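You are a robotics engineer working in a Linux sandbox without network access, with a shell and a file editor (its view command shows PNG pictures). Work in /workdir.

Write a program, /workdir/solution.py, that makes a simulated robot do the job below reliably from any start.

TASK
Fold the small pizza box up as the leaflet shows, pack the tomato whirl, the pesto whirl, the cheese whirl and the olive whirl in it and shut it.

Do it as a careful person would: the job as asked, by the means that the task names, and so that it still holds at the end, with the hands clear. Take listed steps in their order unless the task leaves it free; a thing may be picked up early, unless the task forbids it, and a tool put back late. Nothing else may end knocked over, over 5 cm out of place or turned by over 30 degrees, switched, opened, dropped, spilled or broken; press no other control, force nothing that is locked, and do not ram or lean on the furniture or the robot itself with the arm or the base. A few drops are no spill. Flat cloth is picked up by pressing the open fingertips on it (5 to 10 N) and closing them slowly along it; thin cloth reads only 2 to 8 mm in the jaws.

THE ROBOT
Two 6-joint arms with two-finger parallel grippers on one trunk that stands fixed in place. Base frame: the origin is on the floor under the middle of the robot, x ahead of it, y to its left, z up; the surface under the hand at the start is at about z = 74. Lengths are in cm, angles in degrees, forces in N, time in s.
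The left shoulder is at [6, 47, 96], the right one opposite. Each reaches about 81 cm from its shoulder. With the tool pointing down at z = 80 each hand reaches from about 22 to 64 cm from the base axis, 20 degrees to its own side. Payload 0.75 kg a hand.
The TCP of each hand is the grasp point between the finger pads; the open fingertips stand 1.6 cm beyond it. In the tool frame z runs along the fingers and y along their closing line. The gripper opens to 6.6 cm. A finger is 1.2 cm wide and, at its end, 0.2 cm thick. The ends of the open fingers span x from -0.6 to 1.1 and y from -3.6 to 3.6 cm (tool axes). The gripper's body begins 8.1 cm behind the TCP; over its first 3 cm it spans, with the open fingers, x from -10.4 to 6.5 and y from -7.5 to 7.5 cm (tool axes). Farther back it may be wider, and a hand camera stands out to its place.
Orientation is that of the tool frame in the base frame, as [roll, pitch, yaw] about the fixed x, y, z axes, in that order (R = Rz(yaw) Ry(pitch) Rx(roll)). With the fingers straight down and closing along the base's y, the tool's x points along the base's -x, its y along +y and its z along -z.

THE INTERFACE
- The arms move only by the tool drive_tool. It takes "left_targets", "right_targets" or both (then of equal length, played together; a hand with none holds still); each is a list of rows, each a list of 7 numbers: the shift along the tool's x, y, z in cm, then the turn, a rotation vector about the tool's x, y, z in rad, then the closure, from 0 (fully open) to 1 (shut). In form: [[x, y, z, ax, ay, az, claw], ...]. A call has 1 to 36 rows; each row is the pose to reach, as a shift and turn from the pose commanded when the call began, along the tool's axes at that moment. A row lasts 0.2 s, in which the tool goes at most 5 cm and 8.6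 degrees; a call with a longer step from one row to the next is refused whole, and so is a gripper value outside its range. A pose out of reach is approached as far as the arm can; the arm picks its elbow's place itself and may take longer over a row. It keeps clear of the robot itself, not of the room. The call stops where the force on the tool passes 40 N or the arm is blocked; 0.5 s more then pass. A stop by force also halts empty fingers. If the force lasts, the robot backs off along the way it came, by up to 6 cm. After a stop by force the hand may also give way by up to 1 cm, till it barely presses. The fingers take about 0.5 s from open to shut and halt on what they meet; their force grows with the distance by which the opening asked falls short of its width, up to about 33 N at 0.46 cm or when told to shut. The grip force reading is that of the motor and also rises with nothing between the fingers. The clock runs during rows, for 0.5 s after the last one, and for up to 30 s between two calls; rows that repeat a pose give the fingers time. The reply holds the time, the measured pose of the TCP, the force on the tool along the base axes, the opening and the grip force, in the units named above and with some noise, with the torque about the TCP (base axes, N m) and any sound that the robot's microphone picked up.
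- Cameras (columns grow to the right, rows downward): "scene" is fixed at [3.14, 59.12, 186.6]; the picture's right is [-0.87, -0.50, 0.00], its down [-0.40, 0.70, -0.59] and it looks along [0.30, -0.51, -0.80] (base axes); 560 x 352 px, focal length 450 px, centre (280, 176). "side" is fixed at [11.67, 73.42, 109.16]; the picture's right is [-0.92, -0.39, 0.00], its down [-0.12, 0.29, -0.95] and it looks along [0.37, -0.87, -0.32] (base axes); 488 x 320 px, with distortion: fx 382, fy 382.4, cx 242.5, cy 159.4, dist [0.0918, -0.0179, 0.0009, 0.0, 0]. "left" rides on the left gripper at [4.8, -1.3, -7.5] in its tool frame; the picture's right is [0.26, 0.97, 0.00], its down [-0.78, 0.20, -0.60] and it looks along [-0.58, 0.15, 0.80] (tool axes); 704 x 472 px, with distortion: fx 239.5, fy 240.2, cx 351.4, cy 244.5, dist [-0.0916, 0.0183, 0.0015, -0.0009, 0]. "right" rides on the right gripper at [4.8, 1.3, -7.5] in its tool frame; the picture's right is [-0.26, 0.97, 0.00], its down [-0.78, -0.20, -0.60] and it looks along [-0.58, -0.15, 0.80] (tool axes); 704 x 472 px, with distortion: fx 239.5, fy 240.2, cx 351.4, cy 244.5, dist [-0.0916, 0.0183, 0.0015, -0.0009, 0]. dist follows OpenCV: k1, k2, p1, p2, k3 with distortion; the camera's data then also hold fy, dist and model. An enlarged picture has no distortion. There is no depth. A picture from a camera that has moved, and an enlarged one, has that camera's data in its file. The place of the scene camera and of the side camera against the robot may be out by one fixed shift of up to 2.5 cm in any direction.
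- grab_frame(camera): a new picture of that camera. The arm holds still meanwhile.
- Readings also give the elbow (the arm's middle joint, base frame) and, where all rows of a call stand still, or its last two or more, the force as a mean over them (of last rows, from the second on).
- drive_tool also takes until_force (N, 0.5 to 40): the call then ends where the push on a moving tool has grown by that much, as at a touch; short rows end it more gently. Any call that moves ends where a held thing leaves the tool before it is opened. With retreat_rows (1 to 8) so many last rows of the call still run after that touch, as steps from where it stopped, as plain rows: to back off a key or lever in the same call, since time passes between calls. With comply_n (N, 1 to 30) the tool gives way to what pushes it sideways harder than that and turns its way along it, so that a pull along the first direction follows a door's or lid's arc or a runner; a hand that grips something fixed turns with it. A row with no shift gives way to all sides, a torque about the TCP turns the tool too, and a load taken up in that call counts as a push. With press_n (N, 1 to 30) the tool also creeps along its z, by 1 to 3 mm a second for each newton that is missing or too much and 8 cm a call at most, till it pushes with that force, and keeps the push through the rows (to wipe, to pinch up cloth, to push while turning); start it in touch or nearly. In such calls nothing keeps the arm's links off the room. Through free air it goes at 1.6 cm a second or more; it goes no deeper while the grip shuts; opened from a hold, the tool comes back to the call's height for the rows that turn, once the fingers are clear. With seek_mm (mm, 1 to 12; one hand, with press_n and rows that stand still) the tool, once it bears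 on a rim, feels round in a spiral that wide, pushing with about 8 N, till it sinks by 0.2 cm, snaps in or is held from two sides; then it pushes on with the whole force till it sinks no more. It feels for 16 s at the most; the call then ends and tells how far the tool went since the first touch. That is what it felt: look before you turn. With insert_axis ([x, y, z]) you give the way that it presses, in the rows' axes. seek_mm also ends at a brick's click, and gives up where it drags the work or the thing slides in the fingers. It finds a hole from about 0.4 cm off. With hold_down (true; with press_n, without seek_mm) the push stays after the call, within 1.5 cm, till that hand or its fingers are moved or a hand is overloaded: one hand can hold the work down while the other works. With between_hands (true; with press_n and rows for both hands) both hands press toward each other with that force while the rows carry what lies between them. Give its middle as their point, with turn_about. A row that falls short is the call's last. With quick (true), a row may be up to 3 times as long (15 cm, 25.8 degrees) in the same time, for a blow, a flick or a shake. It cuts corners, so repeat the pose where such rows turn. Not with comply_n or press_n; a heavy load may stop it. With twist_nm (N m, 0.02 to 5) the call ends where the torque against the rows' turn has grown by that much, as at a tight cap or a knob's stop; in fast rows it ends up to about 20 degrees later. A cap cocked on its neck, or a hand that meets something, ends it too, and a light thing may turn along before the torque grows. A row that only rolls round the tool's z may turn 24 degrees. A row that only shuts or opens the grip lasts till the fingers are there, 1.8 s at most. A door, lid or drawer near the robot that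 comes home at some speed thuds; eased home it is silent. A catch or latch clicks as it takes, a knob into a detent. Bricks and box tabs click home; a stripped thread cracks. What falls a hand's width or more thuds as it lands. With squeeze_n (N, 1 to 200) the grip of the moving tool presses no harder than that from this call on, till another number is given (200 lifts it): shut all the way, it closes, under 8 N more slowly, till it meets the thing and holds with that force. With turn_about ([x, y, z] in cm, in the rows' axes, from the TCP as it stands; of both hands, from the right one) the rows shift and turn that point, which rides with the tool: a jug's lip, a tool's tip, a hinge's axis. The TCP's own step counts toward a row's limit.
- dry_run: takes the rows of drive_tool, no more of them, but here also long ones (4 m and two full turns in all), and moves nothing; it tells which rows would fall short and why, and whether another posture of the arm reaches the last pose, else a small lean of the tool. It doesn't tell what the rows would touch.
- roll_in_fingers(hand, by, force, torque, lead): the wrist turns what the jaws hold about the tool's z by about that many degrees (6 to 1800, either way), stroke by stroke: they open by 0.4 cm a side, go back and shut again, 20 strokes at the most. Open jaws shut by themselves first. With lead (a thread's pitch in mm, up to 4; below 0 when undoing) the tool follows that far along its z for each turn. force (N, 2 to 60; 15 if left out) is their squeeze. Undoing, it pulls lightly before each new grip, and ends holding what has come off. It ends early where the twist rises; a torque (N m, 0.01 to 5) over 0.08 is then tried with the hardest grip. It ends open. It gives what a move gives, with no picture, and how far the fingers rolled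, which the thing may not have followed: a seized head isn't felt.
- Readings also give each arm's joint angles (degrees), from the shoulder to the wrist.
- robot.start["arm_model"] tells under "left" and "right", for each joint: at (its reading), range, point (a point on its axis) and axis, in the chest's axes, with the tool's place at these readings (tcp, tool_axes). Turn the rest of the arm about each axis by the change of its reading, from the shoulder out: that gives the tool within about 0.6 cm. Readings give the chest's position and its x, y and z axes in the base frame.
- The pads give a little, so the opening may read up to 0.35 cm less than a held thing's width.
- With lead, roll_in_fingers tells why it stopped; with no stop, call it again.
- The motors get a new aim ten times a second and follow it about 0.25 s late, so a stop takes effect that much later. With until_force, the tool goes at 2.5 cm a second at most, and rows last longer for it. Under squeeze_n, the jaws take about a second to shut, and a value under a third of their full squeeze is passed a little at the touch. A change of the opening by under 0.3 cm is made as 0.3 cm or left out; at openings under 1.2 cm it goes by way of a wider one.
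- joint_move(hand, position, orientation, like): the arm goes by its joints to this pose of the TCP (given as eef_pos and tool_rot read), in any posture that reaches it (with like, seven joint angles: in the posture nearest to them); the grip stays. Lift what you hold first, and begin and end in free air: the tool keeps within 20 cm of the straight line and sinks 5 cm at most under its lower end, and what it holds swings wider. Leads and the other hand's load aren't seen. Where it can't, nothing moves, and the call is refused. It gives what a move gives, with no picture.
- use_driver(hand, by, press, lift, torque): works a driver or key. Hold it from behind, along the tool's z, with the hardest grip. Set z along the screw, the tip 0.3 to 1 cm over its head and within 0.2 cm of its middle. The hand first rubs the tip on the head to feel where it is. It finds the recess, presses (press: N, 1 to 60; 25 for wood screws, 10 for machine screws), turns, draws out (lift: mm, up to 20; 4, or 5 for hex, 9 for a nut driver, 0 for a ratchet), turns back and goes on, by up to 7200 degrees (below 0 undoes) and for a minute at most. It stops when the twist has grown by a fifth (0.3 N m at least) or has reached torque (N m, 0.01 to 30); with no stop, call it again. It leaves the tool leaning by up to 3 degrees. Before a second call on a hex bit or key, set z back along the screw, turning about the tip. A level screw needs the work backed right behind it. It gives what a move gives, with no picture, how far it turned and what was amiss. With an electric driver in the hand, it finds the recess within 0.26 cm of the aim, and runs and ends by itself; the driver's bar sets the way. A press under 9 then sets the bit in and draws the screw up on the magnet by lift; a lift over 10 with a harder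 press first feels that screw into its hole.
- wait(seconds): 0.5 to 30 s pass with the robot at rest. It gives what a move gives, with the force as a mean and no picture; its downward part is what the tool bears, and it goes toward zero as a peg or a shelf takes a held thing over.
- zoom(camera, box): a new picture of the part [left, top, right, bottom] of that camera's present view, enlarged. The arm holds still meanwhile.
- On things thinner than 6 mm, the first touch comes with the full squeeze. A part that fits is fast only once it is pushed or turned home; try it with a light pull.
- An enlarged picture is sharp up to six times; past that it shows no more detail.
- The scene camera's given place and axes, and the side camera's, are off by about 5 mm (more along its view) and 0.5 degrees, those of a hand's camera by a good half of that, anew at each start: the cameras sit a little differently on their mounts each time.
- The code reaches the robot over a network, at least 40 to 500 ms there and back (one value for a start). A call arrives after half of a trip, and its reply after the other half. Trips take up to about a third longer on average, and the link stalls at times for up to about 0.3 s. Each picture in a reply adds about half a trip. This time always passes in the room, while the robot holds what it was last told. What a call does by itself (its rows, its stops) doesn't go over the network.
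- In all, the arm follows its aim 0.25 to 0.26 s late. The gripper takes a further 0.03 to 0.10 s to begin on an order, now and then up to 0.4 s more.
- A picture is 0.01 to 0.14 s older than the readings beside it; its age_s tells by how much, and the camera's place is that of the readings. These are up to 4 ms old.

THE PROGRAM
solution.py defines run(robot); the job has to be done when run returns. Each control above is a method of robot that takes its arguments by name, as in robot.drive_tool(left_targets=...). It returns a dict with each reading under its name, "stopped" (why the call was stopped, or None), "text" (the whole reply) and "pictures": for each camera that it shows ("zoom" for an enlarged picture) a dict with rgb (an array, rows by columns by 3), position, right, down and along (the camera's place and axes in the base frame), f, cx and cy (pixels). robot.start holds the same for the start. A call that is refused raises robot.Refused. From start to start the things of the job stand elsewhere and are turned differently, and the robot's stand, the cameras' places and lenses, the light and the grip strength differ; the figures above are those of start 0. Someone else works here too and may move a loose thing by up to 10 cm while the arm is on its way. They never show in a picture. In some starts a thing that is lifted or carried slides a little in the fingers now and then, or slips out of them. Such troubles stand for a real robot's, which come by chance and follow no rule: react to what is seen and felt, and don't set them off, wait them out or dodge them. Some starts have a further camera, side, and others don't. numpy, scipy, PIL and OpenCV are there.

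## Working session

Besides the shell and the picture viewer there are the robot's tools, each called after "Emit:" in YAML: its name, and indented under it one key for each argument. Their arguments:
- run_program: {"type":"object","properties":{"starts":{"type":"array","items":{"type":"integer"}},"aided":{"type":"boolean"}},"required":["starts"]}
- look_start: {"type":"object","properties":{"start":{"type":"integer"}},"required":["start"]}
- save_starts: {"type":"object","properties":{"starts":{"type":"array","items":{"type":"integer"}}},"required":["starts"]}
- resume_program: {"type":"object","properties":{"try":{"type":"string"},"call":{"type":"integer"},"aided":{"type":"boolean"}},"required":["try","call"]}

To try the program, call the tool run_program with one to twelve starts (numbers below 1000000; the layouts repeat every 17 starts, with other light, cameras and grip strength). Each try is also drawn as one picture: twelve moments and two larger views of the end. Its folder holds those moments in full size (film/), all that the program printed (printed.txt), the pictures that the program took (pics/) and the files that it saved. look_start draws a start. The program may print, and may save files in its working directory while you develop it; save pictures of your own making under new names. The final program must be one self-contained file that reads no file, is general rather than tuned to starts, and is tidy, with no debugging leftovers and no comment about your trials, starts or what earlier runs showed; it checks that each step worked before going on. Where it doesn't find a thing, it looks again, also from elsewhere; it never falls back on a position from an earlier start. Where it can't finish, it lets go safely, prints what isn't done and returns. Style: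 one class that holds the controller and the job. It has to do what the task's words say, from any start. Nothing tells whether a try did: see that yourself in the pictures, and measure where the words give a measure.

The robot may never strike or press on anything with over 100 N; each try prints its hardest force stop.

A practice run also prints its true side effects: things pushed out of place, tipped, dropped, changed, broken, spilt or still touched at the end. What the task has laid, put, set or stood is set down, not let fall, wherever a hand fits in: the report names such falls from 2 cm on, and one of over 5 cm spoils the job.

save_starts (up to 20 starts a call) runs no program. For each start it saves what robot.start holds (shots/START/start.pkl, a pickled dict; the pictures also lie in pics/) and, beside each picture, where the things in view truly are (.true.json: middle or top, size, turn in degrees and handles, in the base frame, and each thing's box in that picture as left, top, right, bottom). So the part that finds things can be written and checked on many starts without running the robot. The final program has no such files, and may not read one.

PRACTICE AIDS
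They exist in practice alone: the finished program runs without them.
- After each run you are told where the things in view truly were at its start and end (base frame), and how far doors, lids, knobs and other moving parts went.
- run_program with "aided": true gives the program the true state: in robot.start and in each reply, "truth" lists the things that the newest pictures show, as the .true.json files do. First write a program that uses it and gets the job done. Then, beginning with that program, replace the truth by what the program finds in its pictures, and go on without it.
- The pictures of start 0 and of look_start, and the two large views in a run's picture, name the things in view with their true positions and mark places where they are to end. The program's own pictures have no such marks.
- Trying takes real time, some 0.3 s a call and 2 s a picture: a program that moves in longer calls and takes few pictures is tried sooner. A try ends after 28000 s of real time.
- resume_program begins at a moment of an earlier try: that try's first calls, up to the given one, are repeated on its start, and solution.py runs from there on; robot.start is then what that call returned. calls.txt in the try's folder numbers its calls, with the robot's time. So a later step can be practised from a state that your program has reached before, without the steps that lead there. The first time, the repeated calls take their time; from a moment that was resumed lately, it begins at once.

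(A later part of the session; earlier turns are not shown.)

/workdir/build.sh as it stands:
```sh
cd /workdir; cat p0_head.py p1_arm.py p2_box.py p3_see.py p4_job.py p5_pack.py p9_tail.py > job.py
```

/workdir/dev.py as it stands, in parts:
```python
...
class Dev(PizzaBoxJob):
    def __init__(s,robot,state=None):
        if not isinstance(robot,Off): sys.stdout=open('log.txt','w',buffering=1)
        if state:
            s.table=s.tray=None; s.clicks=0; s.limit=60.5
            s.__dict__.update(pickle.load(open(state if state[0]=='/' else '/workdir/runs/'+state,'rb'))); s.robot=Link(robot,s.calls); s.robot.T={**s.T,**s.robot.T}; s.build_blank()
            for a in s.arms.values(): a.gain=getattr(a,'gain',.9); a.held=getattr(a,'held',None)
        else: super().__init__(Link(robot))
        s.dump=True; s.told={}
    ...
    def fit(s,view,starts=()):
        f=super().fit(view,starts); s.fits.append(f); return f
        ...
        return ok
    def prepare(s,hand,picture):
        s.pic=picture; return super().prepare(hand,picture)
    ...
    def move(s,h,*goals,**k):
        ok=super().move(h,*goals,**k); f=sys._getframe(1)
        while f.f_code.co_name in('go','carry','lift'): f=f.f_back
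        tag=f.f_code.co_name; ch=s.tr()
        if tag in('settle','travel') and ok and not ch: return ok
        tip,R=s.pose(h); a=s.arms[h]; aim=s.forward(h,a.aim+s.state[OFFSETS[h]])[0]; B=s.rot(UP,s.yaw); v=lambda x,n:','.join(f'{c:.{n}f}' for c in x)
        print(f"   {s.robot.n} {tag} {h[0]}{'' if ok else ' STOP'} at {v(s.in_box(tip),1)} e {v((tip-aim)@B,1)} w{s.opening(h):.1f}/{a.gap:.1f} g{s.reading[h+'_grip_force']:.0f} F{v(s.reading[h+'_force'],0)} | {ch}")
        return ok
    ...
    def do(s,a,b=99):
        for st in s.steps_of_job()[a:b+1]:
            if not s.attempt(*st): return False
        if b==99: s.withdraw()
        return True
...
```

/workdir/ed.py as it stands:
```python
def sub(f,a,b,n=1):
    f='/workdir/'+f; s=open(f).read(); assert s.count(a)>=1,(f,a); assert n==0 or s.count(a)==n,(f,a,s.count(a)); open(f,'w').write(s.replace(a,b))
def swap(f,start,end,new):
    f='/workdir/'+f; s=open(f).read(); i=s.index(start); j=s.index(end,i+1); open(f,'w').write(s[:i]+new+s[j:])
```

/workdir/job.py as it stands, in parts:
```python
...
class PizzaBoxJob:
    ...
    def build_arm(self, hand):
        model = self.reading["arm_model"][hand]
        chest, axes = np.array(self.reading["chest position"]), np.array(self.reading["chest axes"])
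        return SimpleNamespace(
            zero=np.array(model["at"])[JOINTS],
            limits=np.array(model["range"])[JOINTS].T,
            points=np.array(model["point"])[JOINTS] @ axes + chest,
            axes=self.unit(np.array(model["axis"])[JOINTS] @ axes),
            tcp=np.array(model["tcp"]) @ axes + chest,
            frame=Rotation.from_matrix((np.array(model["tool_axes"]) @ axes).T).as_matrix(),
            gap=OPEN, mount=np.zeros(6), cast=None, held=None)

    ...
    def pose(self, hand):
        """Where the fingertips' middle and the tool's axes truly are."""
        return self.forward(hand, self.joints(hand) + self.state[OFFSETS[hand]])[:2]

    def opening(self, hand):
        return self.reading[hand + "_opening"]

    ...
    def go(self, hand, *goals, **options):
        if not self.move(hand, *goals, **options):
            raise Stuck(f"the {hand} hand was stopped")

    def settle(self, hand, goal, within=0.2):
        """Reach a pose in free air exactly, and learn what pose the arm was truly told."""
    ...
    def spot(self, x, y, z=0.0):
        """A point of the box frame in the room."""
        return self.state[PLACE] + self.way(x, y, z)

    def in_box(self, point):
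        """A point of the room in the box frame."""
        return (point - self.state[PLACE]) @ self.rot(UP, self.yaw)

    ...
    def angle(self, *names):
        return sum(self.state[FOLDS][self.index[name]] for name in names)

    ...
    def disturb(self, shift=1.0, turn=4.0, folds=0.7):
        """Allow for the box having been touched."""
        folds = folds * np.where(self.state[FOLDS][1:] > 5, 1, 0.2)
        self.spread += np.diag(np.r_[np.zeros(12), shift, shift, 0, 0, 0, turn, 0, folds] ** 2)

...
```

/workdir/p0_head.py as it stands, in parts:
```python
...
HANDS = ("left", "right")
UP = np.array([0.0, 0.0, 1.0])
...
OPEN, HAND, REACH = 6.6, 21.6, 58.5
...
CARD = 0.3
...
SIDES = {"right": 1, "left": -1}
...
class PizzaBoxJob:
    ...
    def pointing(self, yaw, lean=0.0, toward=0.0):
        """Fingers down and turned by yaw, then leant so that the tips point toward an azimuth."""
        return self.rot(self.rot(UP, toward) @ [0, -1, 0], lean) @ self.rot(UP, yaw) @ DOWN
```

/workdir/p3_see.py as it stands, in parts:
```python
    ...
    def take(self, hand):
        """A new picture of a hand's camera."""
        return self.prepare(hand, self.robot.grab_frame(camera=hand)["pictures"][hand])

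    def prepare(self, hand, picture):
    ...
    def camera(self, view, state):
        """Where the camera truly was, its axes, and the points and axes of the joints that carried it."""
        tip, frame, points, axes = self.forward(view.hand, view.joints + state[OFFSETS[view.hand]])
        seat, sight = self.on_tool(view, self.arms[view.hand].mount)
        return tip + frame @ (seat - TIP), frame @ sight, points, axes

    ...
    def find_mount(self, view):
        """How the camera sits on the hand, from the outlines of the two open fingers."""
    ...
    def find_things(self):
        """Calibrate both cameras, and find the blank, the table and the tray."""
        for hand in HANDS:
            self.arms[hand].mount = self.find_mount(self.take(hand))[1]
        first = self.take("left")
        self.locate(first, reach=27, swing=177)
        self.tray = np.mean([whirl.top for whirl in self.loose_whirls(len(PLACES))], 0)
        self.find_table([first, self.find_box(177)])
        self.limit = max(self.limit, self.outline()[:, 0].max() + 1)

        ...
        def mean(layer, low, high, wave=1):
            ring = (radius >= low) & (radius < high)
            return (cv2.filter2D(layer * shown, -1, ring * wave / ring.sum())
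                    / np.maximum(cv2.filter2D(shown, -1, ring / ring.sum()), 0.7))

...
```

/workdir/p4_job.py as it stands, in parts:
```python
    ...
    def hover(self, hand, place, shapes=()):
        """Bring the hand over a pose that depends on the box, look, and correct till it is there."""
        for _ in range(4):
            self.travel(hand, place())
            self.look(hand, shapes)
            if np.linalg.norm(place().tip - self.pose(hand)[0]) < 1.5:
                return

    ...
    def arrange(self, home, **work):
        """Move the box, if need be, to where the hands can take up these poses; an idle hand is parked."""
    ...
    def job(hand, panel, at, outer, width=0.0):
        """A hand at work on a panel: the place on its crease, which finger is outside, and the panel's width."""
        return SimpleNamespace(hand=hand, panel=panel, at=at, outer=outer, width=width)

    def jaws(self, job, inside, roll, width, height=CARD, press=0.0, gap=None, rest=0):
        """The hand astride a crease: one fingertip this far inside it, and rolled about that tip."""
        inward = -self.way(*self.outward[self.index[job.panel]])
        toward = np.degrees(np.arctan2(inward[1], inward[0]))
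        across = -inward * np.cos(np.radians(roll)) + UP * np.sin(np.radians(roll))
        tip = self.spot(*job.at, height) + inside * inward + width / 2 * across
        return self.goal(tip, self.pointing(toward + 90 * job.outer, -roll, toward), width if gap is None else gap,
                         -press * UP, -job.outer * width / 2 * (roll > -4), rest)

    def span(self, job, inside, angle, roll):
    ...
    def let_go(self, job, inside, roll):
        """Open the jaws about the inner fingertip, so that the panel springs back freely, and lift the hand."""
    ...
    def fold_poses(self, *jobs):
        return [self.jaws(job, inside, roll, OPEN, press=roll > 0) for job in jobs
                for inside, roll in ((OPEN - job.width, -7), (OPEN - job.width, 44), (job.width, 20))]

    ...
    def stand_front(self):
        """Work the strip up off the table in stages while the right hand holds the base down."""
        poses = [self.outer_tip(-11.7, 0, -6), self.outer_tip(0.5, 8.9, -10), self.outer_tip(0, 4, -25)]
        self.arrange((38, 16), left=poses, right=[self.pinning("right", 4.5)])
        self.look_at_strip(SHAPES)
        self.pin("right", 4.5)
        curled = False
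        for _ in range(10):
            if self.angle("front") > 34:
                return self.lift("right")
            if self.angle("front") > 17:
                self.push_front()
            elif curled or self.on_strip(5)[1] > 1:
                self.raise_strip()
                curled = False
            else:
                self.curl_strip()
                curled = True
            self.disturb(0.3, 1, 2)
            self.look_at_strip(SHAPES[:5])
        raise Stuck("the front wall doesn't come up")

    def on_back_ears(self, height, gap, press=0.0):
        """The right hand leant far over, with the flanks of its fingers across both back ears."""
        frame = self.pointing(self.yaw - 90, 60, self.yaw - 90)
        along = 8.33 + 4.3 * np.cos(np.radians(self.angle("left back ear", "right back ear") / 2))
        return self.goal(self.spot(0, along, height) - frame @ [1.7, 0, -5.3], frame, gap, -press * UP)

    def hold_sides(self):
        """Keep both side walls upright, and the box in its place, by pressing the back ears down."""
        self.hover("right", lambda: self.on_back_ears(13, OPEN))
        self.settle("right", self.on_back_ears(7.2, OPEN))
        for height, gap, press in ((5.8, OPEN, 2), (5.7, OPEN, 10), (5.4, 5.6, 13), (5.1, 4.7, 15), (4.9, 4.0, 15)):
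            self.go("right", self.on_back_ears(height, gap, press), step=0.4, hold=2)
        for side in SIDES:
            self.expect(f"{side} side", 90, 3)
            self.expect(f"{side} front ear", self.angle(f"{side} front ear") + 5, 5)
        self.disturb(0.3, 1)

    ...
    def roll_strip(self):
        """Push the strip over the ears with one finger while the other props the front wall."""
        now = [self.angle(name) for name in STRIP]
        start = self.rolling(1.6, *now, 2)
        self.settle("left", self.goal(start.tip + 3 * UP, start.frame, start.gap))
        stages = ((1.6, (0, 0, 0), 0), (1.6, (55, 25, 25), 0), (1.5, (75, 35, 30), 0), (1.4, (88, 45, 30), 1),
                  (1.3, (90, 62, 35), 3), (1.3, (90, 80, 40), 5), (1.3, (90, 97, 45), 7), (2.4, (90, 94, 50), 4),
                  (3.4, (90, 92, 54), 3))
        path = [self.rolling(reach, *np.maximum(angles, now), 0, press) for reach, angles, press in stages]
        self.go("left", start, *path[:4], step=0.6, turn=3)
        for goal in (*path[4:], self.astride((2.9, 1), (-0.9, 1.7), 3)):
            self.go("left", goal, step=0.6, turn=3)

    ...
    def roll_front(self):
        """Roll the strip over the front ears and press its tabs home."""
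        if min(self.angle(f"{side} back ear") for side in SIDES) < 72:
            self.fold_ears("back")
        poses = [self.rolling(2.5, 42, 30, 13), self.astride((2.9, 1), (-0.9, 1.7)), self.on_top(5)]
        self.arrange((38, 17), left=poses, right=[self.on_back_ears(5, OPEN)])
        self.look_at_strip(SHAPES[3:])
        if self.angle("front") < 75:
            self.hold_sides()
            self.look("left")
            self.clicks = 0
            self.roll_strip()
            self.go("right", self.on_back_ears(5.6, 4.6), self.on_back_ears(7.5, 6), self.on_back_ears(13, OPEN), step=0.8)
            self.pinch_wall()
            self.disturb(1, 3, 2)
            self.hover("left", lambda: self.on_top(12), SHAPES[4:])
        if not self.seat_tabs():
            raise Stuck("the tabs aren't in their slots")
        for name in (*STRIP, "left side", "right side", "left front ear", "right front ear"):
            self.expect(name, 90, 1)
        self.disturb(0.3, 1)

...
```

```bash
cd /workdir && python3 - <<'E'
from ed import *
sub('p3_see.py','''        """A new picture of a hand's camera."""
        return self.prepare(hand, self.robot.grab_frame(camera=hand)["pictures"][hand])
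''','''        """A new picture of a hand's camera. The clearest view of the open fingers tells how the camera sits."""
        arm, picture = self.arms[hand], self.robot.grab_frame(camera=hand)["pictures"][hand]
        if arm.trust < 0.85 and self.opening(hand) > OPEN - 0.2:
            arm.trust, arm.mount = max((arm.trust, arm.mount), self.find_mount(self.prepare(hand, picture)),
                                       key=lambda fit: fit[0])
        return self.prepare(hand, picture)
''')
sub('p3_see.py','''        """Calibrate both cameras, and find the blank, the table and the tray."""
        for hand in HANDS:
            self.arms[hand].mount = self.find_mount(self.take(hand))[1]
''','''        """Find the blank, the table and the tray."""
''')
sub('p0_head.py','mount=np.zeros(6), cast=None','mount=np.zeros(6), trust=0, cast=None')
sub('dev.py',"a.held=getattr(a,'held',None)","a.held=getattr(a,'held',None); a.trust=getattr(a,'trust',0)")
sub('dev.py',"    def prepare(s,hand,picture):","""    def find_mount(s,view):
        f=super().find_mount(view)
        if f[0]>s.arms[view.hand].trust: print(f'  mount {view.hand} {f[0]:.2f}',f[1])
        return f
    def prepare(s,hand,picture):""")
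sub('p4_job.py','outer=outer, width=width)','outer=outer, width=width, lift=0.0, tilt=0.0)')
sub('p4_job.py','''        tip = self.spot(*job.at, height) + inside * inward + width / 2 * across
        return self.goal(tip, self.pointing(toward + 90 * job.outer, -roll, toward), width if gap is None else gap,
                         -press * UP, -job.outer * width / 2 * (roll > -4), rest)
''','''        tip = self.spot(*job.at, height + job.lift) + inside * inward + width / 2 * across
        frame = self.pointing(toward + 90 * job.outer, -roll - job.tilt, toward)
        return self.goal(tip, frame, width if gap is None else gap, -press * UP, -job.outer * width / 2 * (roll > -4), rest)

    def feel_level(self, job, inside):
        """Touch the table with the outer fingertip and the card with the inner one, to learn how the hand lies."""
        job.lift, job.tilt, errors = 0.0, 0.0, []
        self.settle(job.hand, self.jaws(job, inside, -9, OPEN, 1.9))
        for roll, height, finger in ((-9, 1.03, 1), (4, CARD, -1)):
            touch = self.jaws(job, inside, roll, OPEN, height, 9)
            touch.finger = finger * job.outer * OPEN / 2
            self.go(job.hand, self.jaws(job, inside, roll, OPEN, height + 0.6), touch, step=0.5, hold=1)
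            tip, frame = self.pose(job.hand)
            errors.append(self.in_box(tip + touch.finger * frame[:, 1])[2] - CARD * (finger < 0))
        job.lift, job.tilt = np.mean(errors), np.degrees((errors[0] - errors[1]) / OPEN)
''')
sub('p4_job.py','''        self.settle("left", self.goal(start.tip + 3 * UP, start.frame, start.gap))
''','''        before = start.tip - 2.5 * start.frame[:, 2]
        self.settle("left", self.goal(before + 5 * UP, start.frame, start.gap), 1)
        self.settle("left", self.goal(before, start.frame))
''')
sub('p4_job.py','''        self.go("left", start, *path[:4], step=0.6, turn=3)
        for goal in (*path[4:], self.astride''','''        self.go("left", start, *path[:5], step=0.6, turn=3)
        self.go("right", self.on_back_ears(5.6, 4.6), self.on_back_ears(7.5, 6), self.on_back_ears(13, OPEN), step=0.8)
        for goal in (*path[5:], self.astride''')
sub('p4_job.py','''            self.go("right", self.on_back_ears(5.6, 4.6), self.on_back_ears(7.5, 6), self.on_back_ears(13, OPEN), step=0.8)
            self.pinch_wall''','''            self.pinch_wall''')
sub('p4_job.py','''(5.4, 5.6, 13), (5.1, 4.7, 15), (4.9, 4.0, 15)):
            self.go("right", self.on_back_ears(height, gap, press), step=0.4, hold=2)
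''','''(5.4, 5.6, 12), (5.1, 4.7, 13), (4.9, 4.0, 13)):
            if not self.move("right", self.on_back_ears(height, gap, press), step=0.4, hold=2):
                self.go("right", self.goal(push=-8 * UP), hold=2)
                break
''')
sub('p4_job.py','if self.angle("front") > 34:','if self.angle("front") > 30:')
E
cat > e2.py <<'E'
from dev import *
def catch(s,job,d):
    hand=job.hand; inside=OPEN-job.width; t0=job.tilt; job.tilt+=d; press=15; skim=0.95
    above=s.jaws(job, inside - 0.5, -7, OPEN, 1.8); inside+=0.4
    landing = [s.jaws(job, inside - 0.9, -7, OPEN, skim+0.057*d, rest=1), s.jaws(job, inside, -7, OPEN, skim+0.057*d), s.jaws(job, inside, -4.5, OPEN, 0.5, press)]
    tilts = np.r_[np.linspace(-4.5, 1, 9), 2,3.7,5]
    pinch = [s.jaws(job, inside - shut / 4, tilt, OPEN - shut / 2, max(CARD, -0.115 * tilt), press, OPEN - 1.2 * shut) for tilt, shut in zip(tilts, np.interp(tilts, (-5, 0), (0, 1)))]
    s.settle(hand, above)
    ok=s.move(hand, *landing, step=0.4, turn=2); p=s.in_box(s.pose(hand)[0]); ok=ok and s.move(hand, *pinch, squeeze_n=9,hold=1)
    w=s.opening(hand); a=s.robot.T[job.panel]['now']
    print('RES',job.panel,f'd={d} ok={ok} land x={abs(p[0]):.2f} z={p[2]-job.lift:.2f} w={w:.1f} ang={a:.0f}')
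    s.let_go(job,inside-(OPEN-w)/2,5); job.tilt=t0
def test(s):
    s.do(0,0)
    W=[s.job("right", f"{side} wing", (7.7 * sign, 24), sign, 4.3) for side, sign in SIDES.items()]
    S=[s.job("left", f"{side} side", (8.15 * sign, -2), -sign, 5.1) for side, sign in SIDES.items()]
    for job in W+S:
        for k,d in enumerate((0,-1.5,1.5,-3,3)):
            s.arrange((38,14) if job in W else (40,17), **{job.hand:s.fold_poses(job)})
            job.lift=job.tilt=0
            s.hover(job.hand, lambda: s.jaws(job, 1.5, 0, OPEN, 9))
            s.feel_level(job,OPEN-job.width-0.7); print('RES',job.panel,f'lift {job.lift:.2f} tilt {job.tilt:.1f}')
            catch(s,job,d); s.disturb()
E
./go 0 0; cat > solution.py <<'E'
import sys
sys.path.insert(0,'/workdir')
from e2 import *
@guard
def run(robot): test(Dev(robot))
E
```

```text
Traceback (most recent call last):
  File "<stdin>", line 16, in <module>
  File "/workdir/ed.py", line 2, in sub
    f='/workdir/'+f; s=open(f).read(); assert s.count(a)>=1,(f,a); assert n==0 or s.count(a)==n,(f,a,s.count(a)); open(f,'w').write(s.replace(a,b))
                                              ^^^^^^^^^^^^^
AssertionError: ('/workdir/p0_head.py', 'mount=np.zeros(6), cast=None')
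```

Emit:
run_program:
  starts: [6,4,5]
  aided: true

```text
start 6: the program ran to its end; ended at 0 s after 1 calls; force stops 0; side effects: none; picture: runs/083_start6/film.png
truly, at the start (base frame, cm): small pizza box middle [41.1, 9.7, 74.1], turned 151.0 degrees; tomato whirl middle [28.7, -32.3, 75.5], turned -98.0 degrees; small pizza box inside top [41.1, 9.5, 74.3], turned 151.0 degrees; pesto whirl middle [27.5, -40.8, 75.5], turned -28.0 degrees; cheese whirl middle [37.2, -33.5, 75.5], turned 42.0 degrees; olive whirl middle [36.0, -42.0, 75.5], turned 112.0 degrees; small baking tray middle [32.4, -37.2, 74.5], turned -98.0 degrees; small pizza box back wall middle [35.7, -0.1, 74.1], turned to -0.0 degrees (shut 90.0, open 0.0); small pizza box right back ear middle [26.4, 5.1, 74.1], turned to 0.0 degrees (shut 90.0, open 0.0); small pizza box right lid wing middle [21.9, -5.1, 74.1], turned to 0.0 degrees (shut 90.0, open 0.0); small pizza box lid middle [30.5, -9.5, 74.1], turned to 0.0 degrees (shut 90.0, open 0.0); small pizza box left lid wing middle [38.8, -14.5, 74.1], turned to 0.0 degrees (shut 90.0, open 0.0); small pizza box left back ear middle [45.1, -5.3, 74.1], turned to 0.0 degrees (shut 90.0, open 0.0); small pizza box right side middle [31.8, 14.9, 74.1], turned to -0.0 degrees (shut 90.0, open 0.0); small pizza box lid flap middle [25.5, -18.4, 74.1], turned to 0.0 degrees (shut 90.0, open 0.0); small pizza box left side middle [50.5, 4.5, 74.1], turned to -0.0 degrees (shut 90.0, open 0.0)
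truly, at the end (base frame, cm): small pizza box middle [41.1, 9.7, 74.1], turned 151.0 degrees; tomato whirl middle [28.7, -32.3, 75.5], turned -98.0 degrees; small pizza box inside top [41.1, 9.5, 74.3], turned 151.0 degrees; pesto whirl middle [27.5, -40.8, 75.5], turned -28.0 degrees; cheese whirl middle [37.2, -33.5, 75.5], turned 42.0 degrees; olive whirl middle [36.0, -42.0, 75.5], turned 112.0 degrees; small baking tray middle [32.4, -37.2, 74.5], turned -98.0 degrees; small pizza box back wall middle [35.7, -0.1, 74.1], turned to -0.0 degrees (shut 90.0, open 0.0); small pizza box right back ear middle [26.4, 5.1, 74.1], turned to 0.0 degrees (shut 90.0, open 0.0); small pizza box right lid wing middle [21.9, -5.1, 74.1], turned to 0.0 degrees (shut 90.0, open 0.0); small pizza box lid middle [30.5, -9.5, 74.1], turned to 0.0 degrees (shut 90.0, open 0.0); small pizza box left lid wing middle [38.8, -14.5, 74.1], turned to 0.0 degrees (shut 90.0, open 0.0); small pizza box left back ear middle [45.1, -5.3, 74.1], turned to 0.0 degrees (shut 90.0, open 0.0); small pizza box right side middle [31.8, 14.9, 74.1], turned to -0.0 degrees (shut 90.0, open 0.0); small pizza box lid flap middle [25.5, -18.4, 74.1], turned to 0.0 degrees (shut 90.0, open 0.0); small pizza box left side middle [50.5, 4.5, 74.1], turned to -0.0 degrees (shut 90.0, open 0.0)
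truly, parts that move: small pizza box back wall turns from 90 (shut) to 0 (open) degrees: -0 at the start, -0 to -0 on the way, -0 at the end; small pizza box right back ear turns from 90 (shut) to 0 (open) degrees: 0 at the start, 0 to 0 on the way, 0 at the end; small pizza box right lid wing turns from 90 (shut) to 0 (open) degrees: 0 at the start, 0 to 0 on the way, 0 at the end; small pizza box lid turns from 90 (shut) to 0 (open) degrees: 0 at the start, 0 to 0 on the way, 0 at the end; small pizza box left lid wing turns from 90 (shut) to 0 (open) degrees: 0 at the start, 0 to 0 on the way, 0 at the end; small pizza box left back ear turns from 90 (shut) to 0 (open) degrees: 0 at the start, 0 to 0 on the way, 0 at the end; small pizza box right side turns from 90 (shut) to 0 (open) degrees: -0 at the start, -0 to -0 on the way, -0 at the end; small pizza box lid flap turns from 90 (shut) to 0 (open) degrees: 0 at the start, 0 to 0 on the way, 0 at the end

start 4: the program ran to its end; ended at 0 s after 1 calls; force stops 0; side effects: none; picture: runs/083_start4/film.png
truly, at the start (base frame, cm): small pizza box middle [46.3, 12.1, 74.1], turned -178.0 degrees; tomato whirl middle [33.9, -38.1, 75.5], turned -92.0 degrees; small pizza box inside top [46.3, 12.0, 74.3], turned -178.0 degrees; pesto whirl middle [33.6, -46.7, 75.5], turned -22.0 degrees; cheese whirl middle [42.5, -38.4, 75.5], turned 48.0 degrees; olive whirl middle [42.2, -47.0, 75.5], turned 118.0 degrees; small pizza box right back ear middle [35.9, 0.6, 74.1], turned to 0.0 degrees (shut 90.0, open 0.0); small baking tray middle [38.1, -42.5, 74.5], turned -92.0 degrees; small pizza box right lid wing middle [37.3, -10.4, 74.1], turned to 0.0 degrees (shut 90.0, open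 0.0); small pizza box right side middle [35.6, 11.8, 74.1], turned to -0.0 degrees (shut 90.0, open 0.0); small pizza box back wall middle [46.6, 0.9, 74.1], turned to -0.0 degrees (shut 90.0, open 0.0); small pizza box lid middle [47.0, -9.8, 74.1], turned to 0.0 degrees (shut 90.0, open 0.0); small pizza box lid flap middle [47.3, -20.0, 74.1], turned to 0.0 degrees (shut 90.0, open 0.0); small pizza box right front ear middle [35.2, 23.0, 74.1], turned to -0.0 degrees (shut 90.0, open 0.0); small pizza box left back ear middle [57.3, 1.3, 74.1], turned to 0.0 degrees (shut 90.0, open 0.0); small pizza box left lid wing middle [56.6, -9.8, 74.1], turned to 0.0 degrees (shut 90.0, open 0.0)
truly, at the end (base frame, cm): small pizza box middle [46.3, 12.1, 74.1], turned -178.0 degrees; tomato whirl middle [33.9, -38.1, 75.5], turned -92.0 degrees; small pizza box inside top [46.3, 12.0, 74.3], turned -178.0 degrees; pesto whirl middle [33.6, -46.7, 75.5], turned -22.0 degrees; cheese whirl middle [42.5, -38.4, 75.5], turned 48.0 degrees; olive whirl middle [42.2, -47.0, 75.5], turned 118.0 degrees; small pizza box right back ear middle [35.9, 0.6, 74.1], turned to 0.0 degrees (shut 90.0, open 0.0); small baking tray middle [38.1, -42.5, 74.5], turned -92.0 degrees; small pizza box right lid wing middle [37.3, -10.4, 74.1], turned to 0.0 degrees (shut 90.0, open 0.0); small pizza box right side middle [35.6, 11.8, 74.1], turned to -0.0 degrees (shut 90.0, open 0.0); small pizza box back wall middle [46.6, 0.9, 74.1], turned to -0.0 degrees (shut 90.0, open 0.0); small pizza box lid middle [47.0, -9.8, 74.1], turned to 0.0 degrees (shut 90.0, open 0.0); small pizza box lid flap middle [47.3, -20.0, 74.1], turned to 0.0 degrees (shut 90.0, open 0.0); small pizza box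 right front ear middle [35.2, 23.0, 74.1], turned to -0.0 degrees (shut 90.0, open 0.0); small pizza box left back ear middle [57.3, 1.3, 74.1], turned to 0.0 degrees (shut 90.0, open 0.0); small pizza box left lid wing middle [56.6, -9.8, 74.1], turned to 0.0 degrees (shut 90.0, open 0.0)
truly, parts that move: small pizza box right back ear turns from 90 (shut) to 0 (open) degrees: 0 at the start, 0 to 0 on the way, 0 at the end; small pizza box right lid wing turns from 90 (shut) to 0 (open) degrees: 0 at the start, 0 to 0 on the way, 0 at the end; small pizza box right side turns from 90 (shut) to 0 (open) degrees: -0 at the start, -0 to -0 on the way, -0 at the end; small pizza box back wall turns from 90 (shut) to 0 (open) degrees: -0 at the start, -0 to -0 on the way, -0 at the end; small pizza box lid turns from 90 (shut) to 0 (open) degrees: 0 at the start, 0 to 0 on the way, 0 at the end; small pizza box lid flap turns from 90 (shut) to 0 (open) degrees: 0 at the start, 0 to 0 on the way, 0 at the end; small pizza box right front ear turns from 90 (shut) to 0 (open) degrees: -0 at the start, -0 to -0 on the way, -0 at the end; small pizza box left back ear turns from 90 (shut) to 0 (open) degrees: 0 at the start, 0 to 0 on the way, 0 at the end

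start 5: the program ran to its end; ended at 0 s after 1 calls; force stops 0; side effects: none; picture: runs/083_start5/film.png
truly, at the start (base frame, cm): small pizza box middle [44.0, 12.7, 74.1], turned 172.0 degrees; tomato whirl middle [37.1, -33.6, 75.5], turned -115.0 degrees; small pizza box inside top [44.0, 12.5, 74.3], turned 172.0 degrees; pesto whirl middle [33.4, -41.4, 75.5], turned -45.0 degrees; cheese whirl middle [44.9, -37.2, 75.5], turned 25.0 degrees; olive whirl middle [41.2, -45.0, 75.5], turned 95.0 degrees; small baking tray middle [39.2, -39.3, 74.5], turned -115.0 degrees; small pizza box right back ear middle [31.9, 3.1, 74.1], turned to 0.0 degrees (shut 90.0, open 0.0); small pizza box right lid wing middle [31.3, -8.0, 74.1], turned to 0.0 degrees (shut 90.0, open 0.0); small pizza box lid flap middle [39.4, -19.2, 74.1], turned to 0.0 degrees (shut 90.0, open 0.0); small pizza box right side middle [33.4, 14.2, 74.1], turned to -0.0 degrees (shut 90.0, open 0.0); small pizza box back wall middle [42.4, 1.6, 74.1], turned to -0.0 degrees (shut 90.0, open 0.0); small pizza box lid middle [40.9, -9.0, 74.1], turned to 0.0 degrees (shut 90.0, open 0.0); small pizza box right front ear middle [35.1, 25.3, 74.1], turned to -0.0 degrees (shut 90.0, open 0.0); small pizza box left back ear middle [53.0, 0.1, 74.1], turned to 0.0 degrees (shut 90.0, open 0.0); small pizza box left lid wing middle [50.4, -10.7, 74.1], turned to 0.0 degrees (shut 90.0, open 0.0)
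truly, at the end (base frame, cm): small pizza box middle [44.0, 12.7, 74.1], turned 172.0 degrees; tomato whirl middle [37.1, -33.6, 75.5], turned -115.0 degrees; small pizza box inside top [44.0, 12.5, 74.3], turned 172.0 degrees; pesto whirl middle [33.4, -41.4, 75.5], turned -45.0 degrees; cheese whirl middle [44.9, -37.2, 75.5], turned 25.0 degrees; olive whirl middle [41.2, -45.0, 75.5], turned 95.0 degrees; small baking tray middle [39.2, -39.3, 74.5], turned -115.0 degrees; small pizza box right back ear middle [31.9, 3.1, 74.1], turned to 0.0 degrees (shut 90.0, open 0.0); small pizza box right lid wing middle [31.3, -8.0, 74.1], turned to 0.0 degrees (shut 90.0, open 0.0); small pizza box lid flap middle [39.4, -19.2, 74.1], turned to 0.0 degrees (shut 90.0, open 0.0); small pizza box right side middle [33.4, 14.2, 74.1], turned to -0.0 degrees (shut 90.0, open 0.0); small pizza box back wall middle [42.4, 1.6, 74.1], turned to -0.0 degrees (shut 90.0, open 0.0); small pizza box lid middle [40.9, -9.0, 74.1], turned to 0.0 degrees (shut 90.0, open 0.0); small pizza box right front ear middle [35.1, 25.3, 74.1], turned to -0.0 degrees (shut 90.0, open 0.0); small pizza box left back ear middle [53.0, 0.1, 74.1], turned to 0.0 degrees (shut 90.0, open 0.0); small pizza box left lid wing middle [50.4, -10.7, 74.1], turned to 0.0 degrees (shut 90.0, open 0.0)
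truly, parts that move: small pizza box right back ear turns from 90 (shut) to 0 (open) degrees: 0 at the start, 0 to 0 on the way, 0 at the end; small pizza box right lid wing turns from 90 (shut) to 0 (open) degrees: 0 at the start, 0 to 0 on the way, 0 at the end; small pizza box lid flap turns from 90 (shut) to 0 (open) degrees: 0 at the start, 0 to 0 on the way, 0 at the end; small pizza box right side turns from 90 (shut) to 0 (open) degrees: -0 at the start, -0 to -0 on the way, -0 at the end; small pizza box back wall turns from 90 (shut) to 0 (open) degrees: -0 at the start, -0 to -0 on the way, -0 at the end; small pizza box lid turns from 90 (shut) to 0 (open) degrees: 0 at the start, 0 to 0 on the way, 0 at the end; small pizza box right front ear turns from 90 (shut) to 0 (open) degrees: -0 at the start, -0 to -0 on the way, -0 at the end; small pizza box left back ear turns from 90 (shut) to 0 (open) degrees: 0 at the start, 0 to 0 on the way, 0 at the end
```

```bash
cd /workdir && ls && wc -l p*.py && grep -n "mount=np.zeros" *.py
```

```text
__pycache__
build.sh
dev.py
e1.py
e2.py
ed.py
ev.py
fl
go
gx
job.py
lg
lg2
mont.py
old
outl.npy
p0_head.py
p1_arm.py
p2_box.py
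p3_see.py
p4_job.py
p5_pack.py
p9_tail.py
pics
ps.py
rl
runs
shots
sm
solution.py
start0
t1.py
t2.py
t3.py
t4.py
  113 p0_head.py
  223 p1_arm.py
   99 p2_box.py
  353 p3_see.py
  638 p4_job.py
  181 p5_pack.py
    3 p9_tail.py
   21 ps.py
 1631 total
job.py:126:            gap=OPEN, mount=np.zeros(6), cast=None, held=None)
p1_arm.py:13:            gap=OPEN, mount=np.zeros(6), cast=None, held=None)
```

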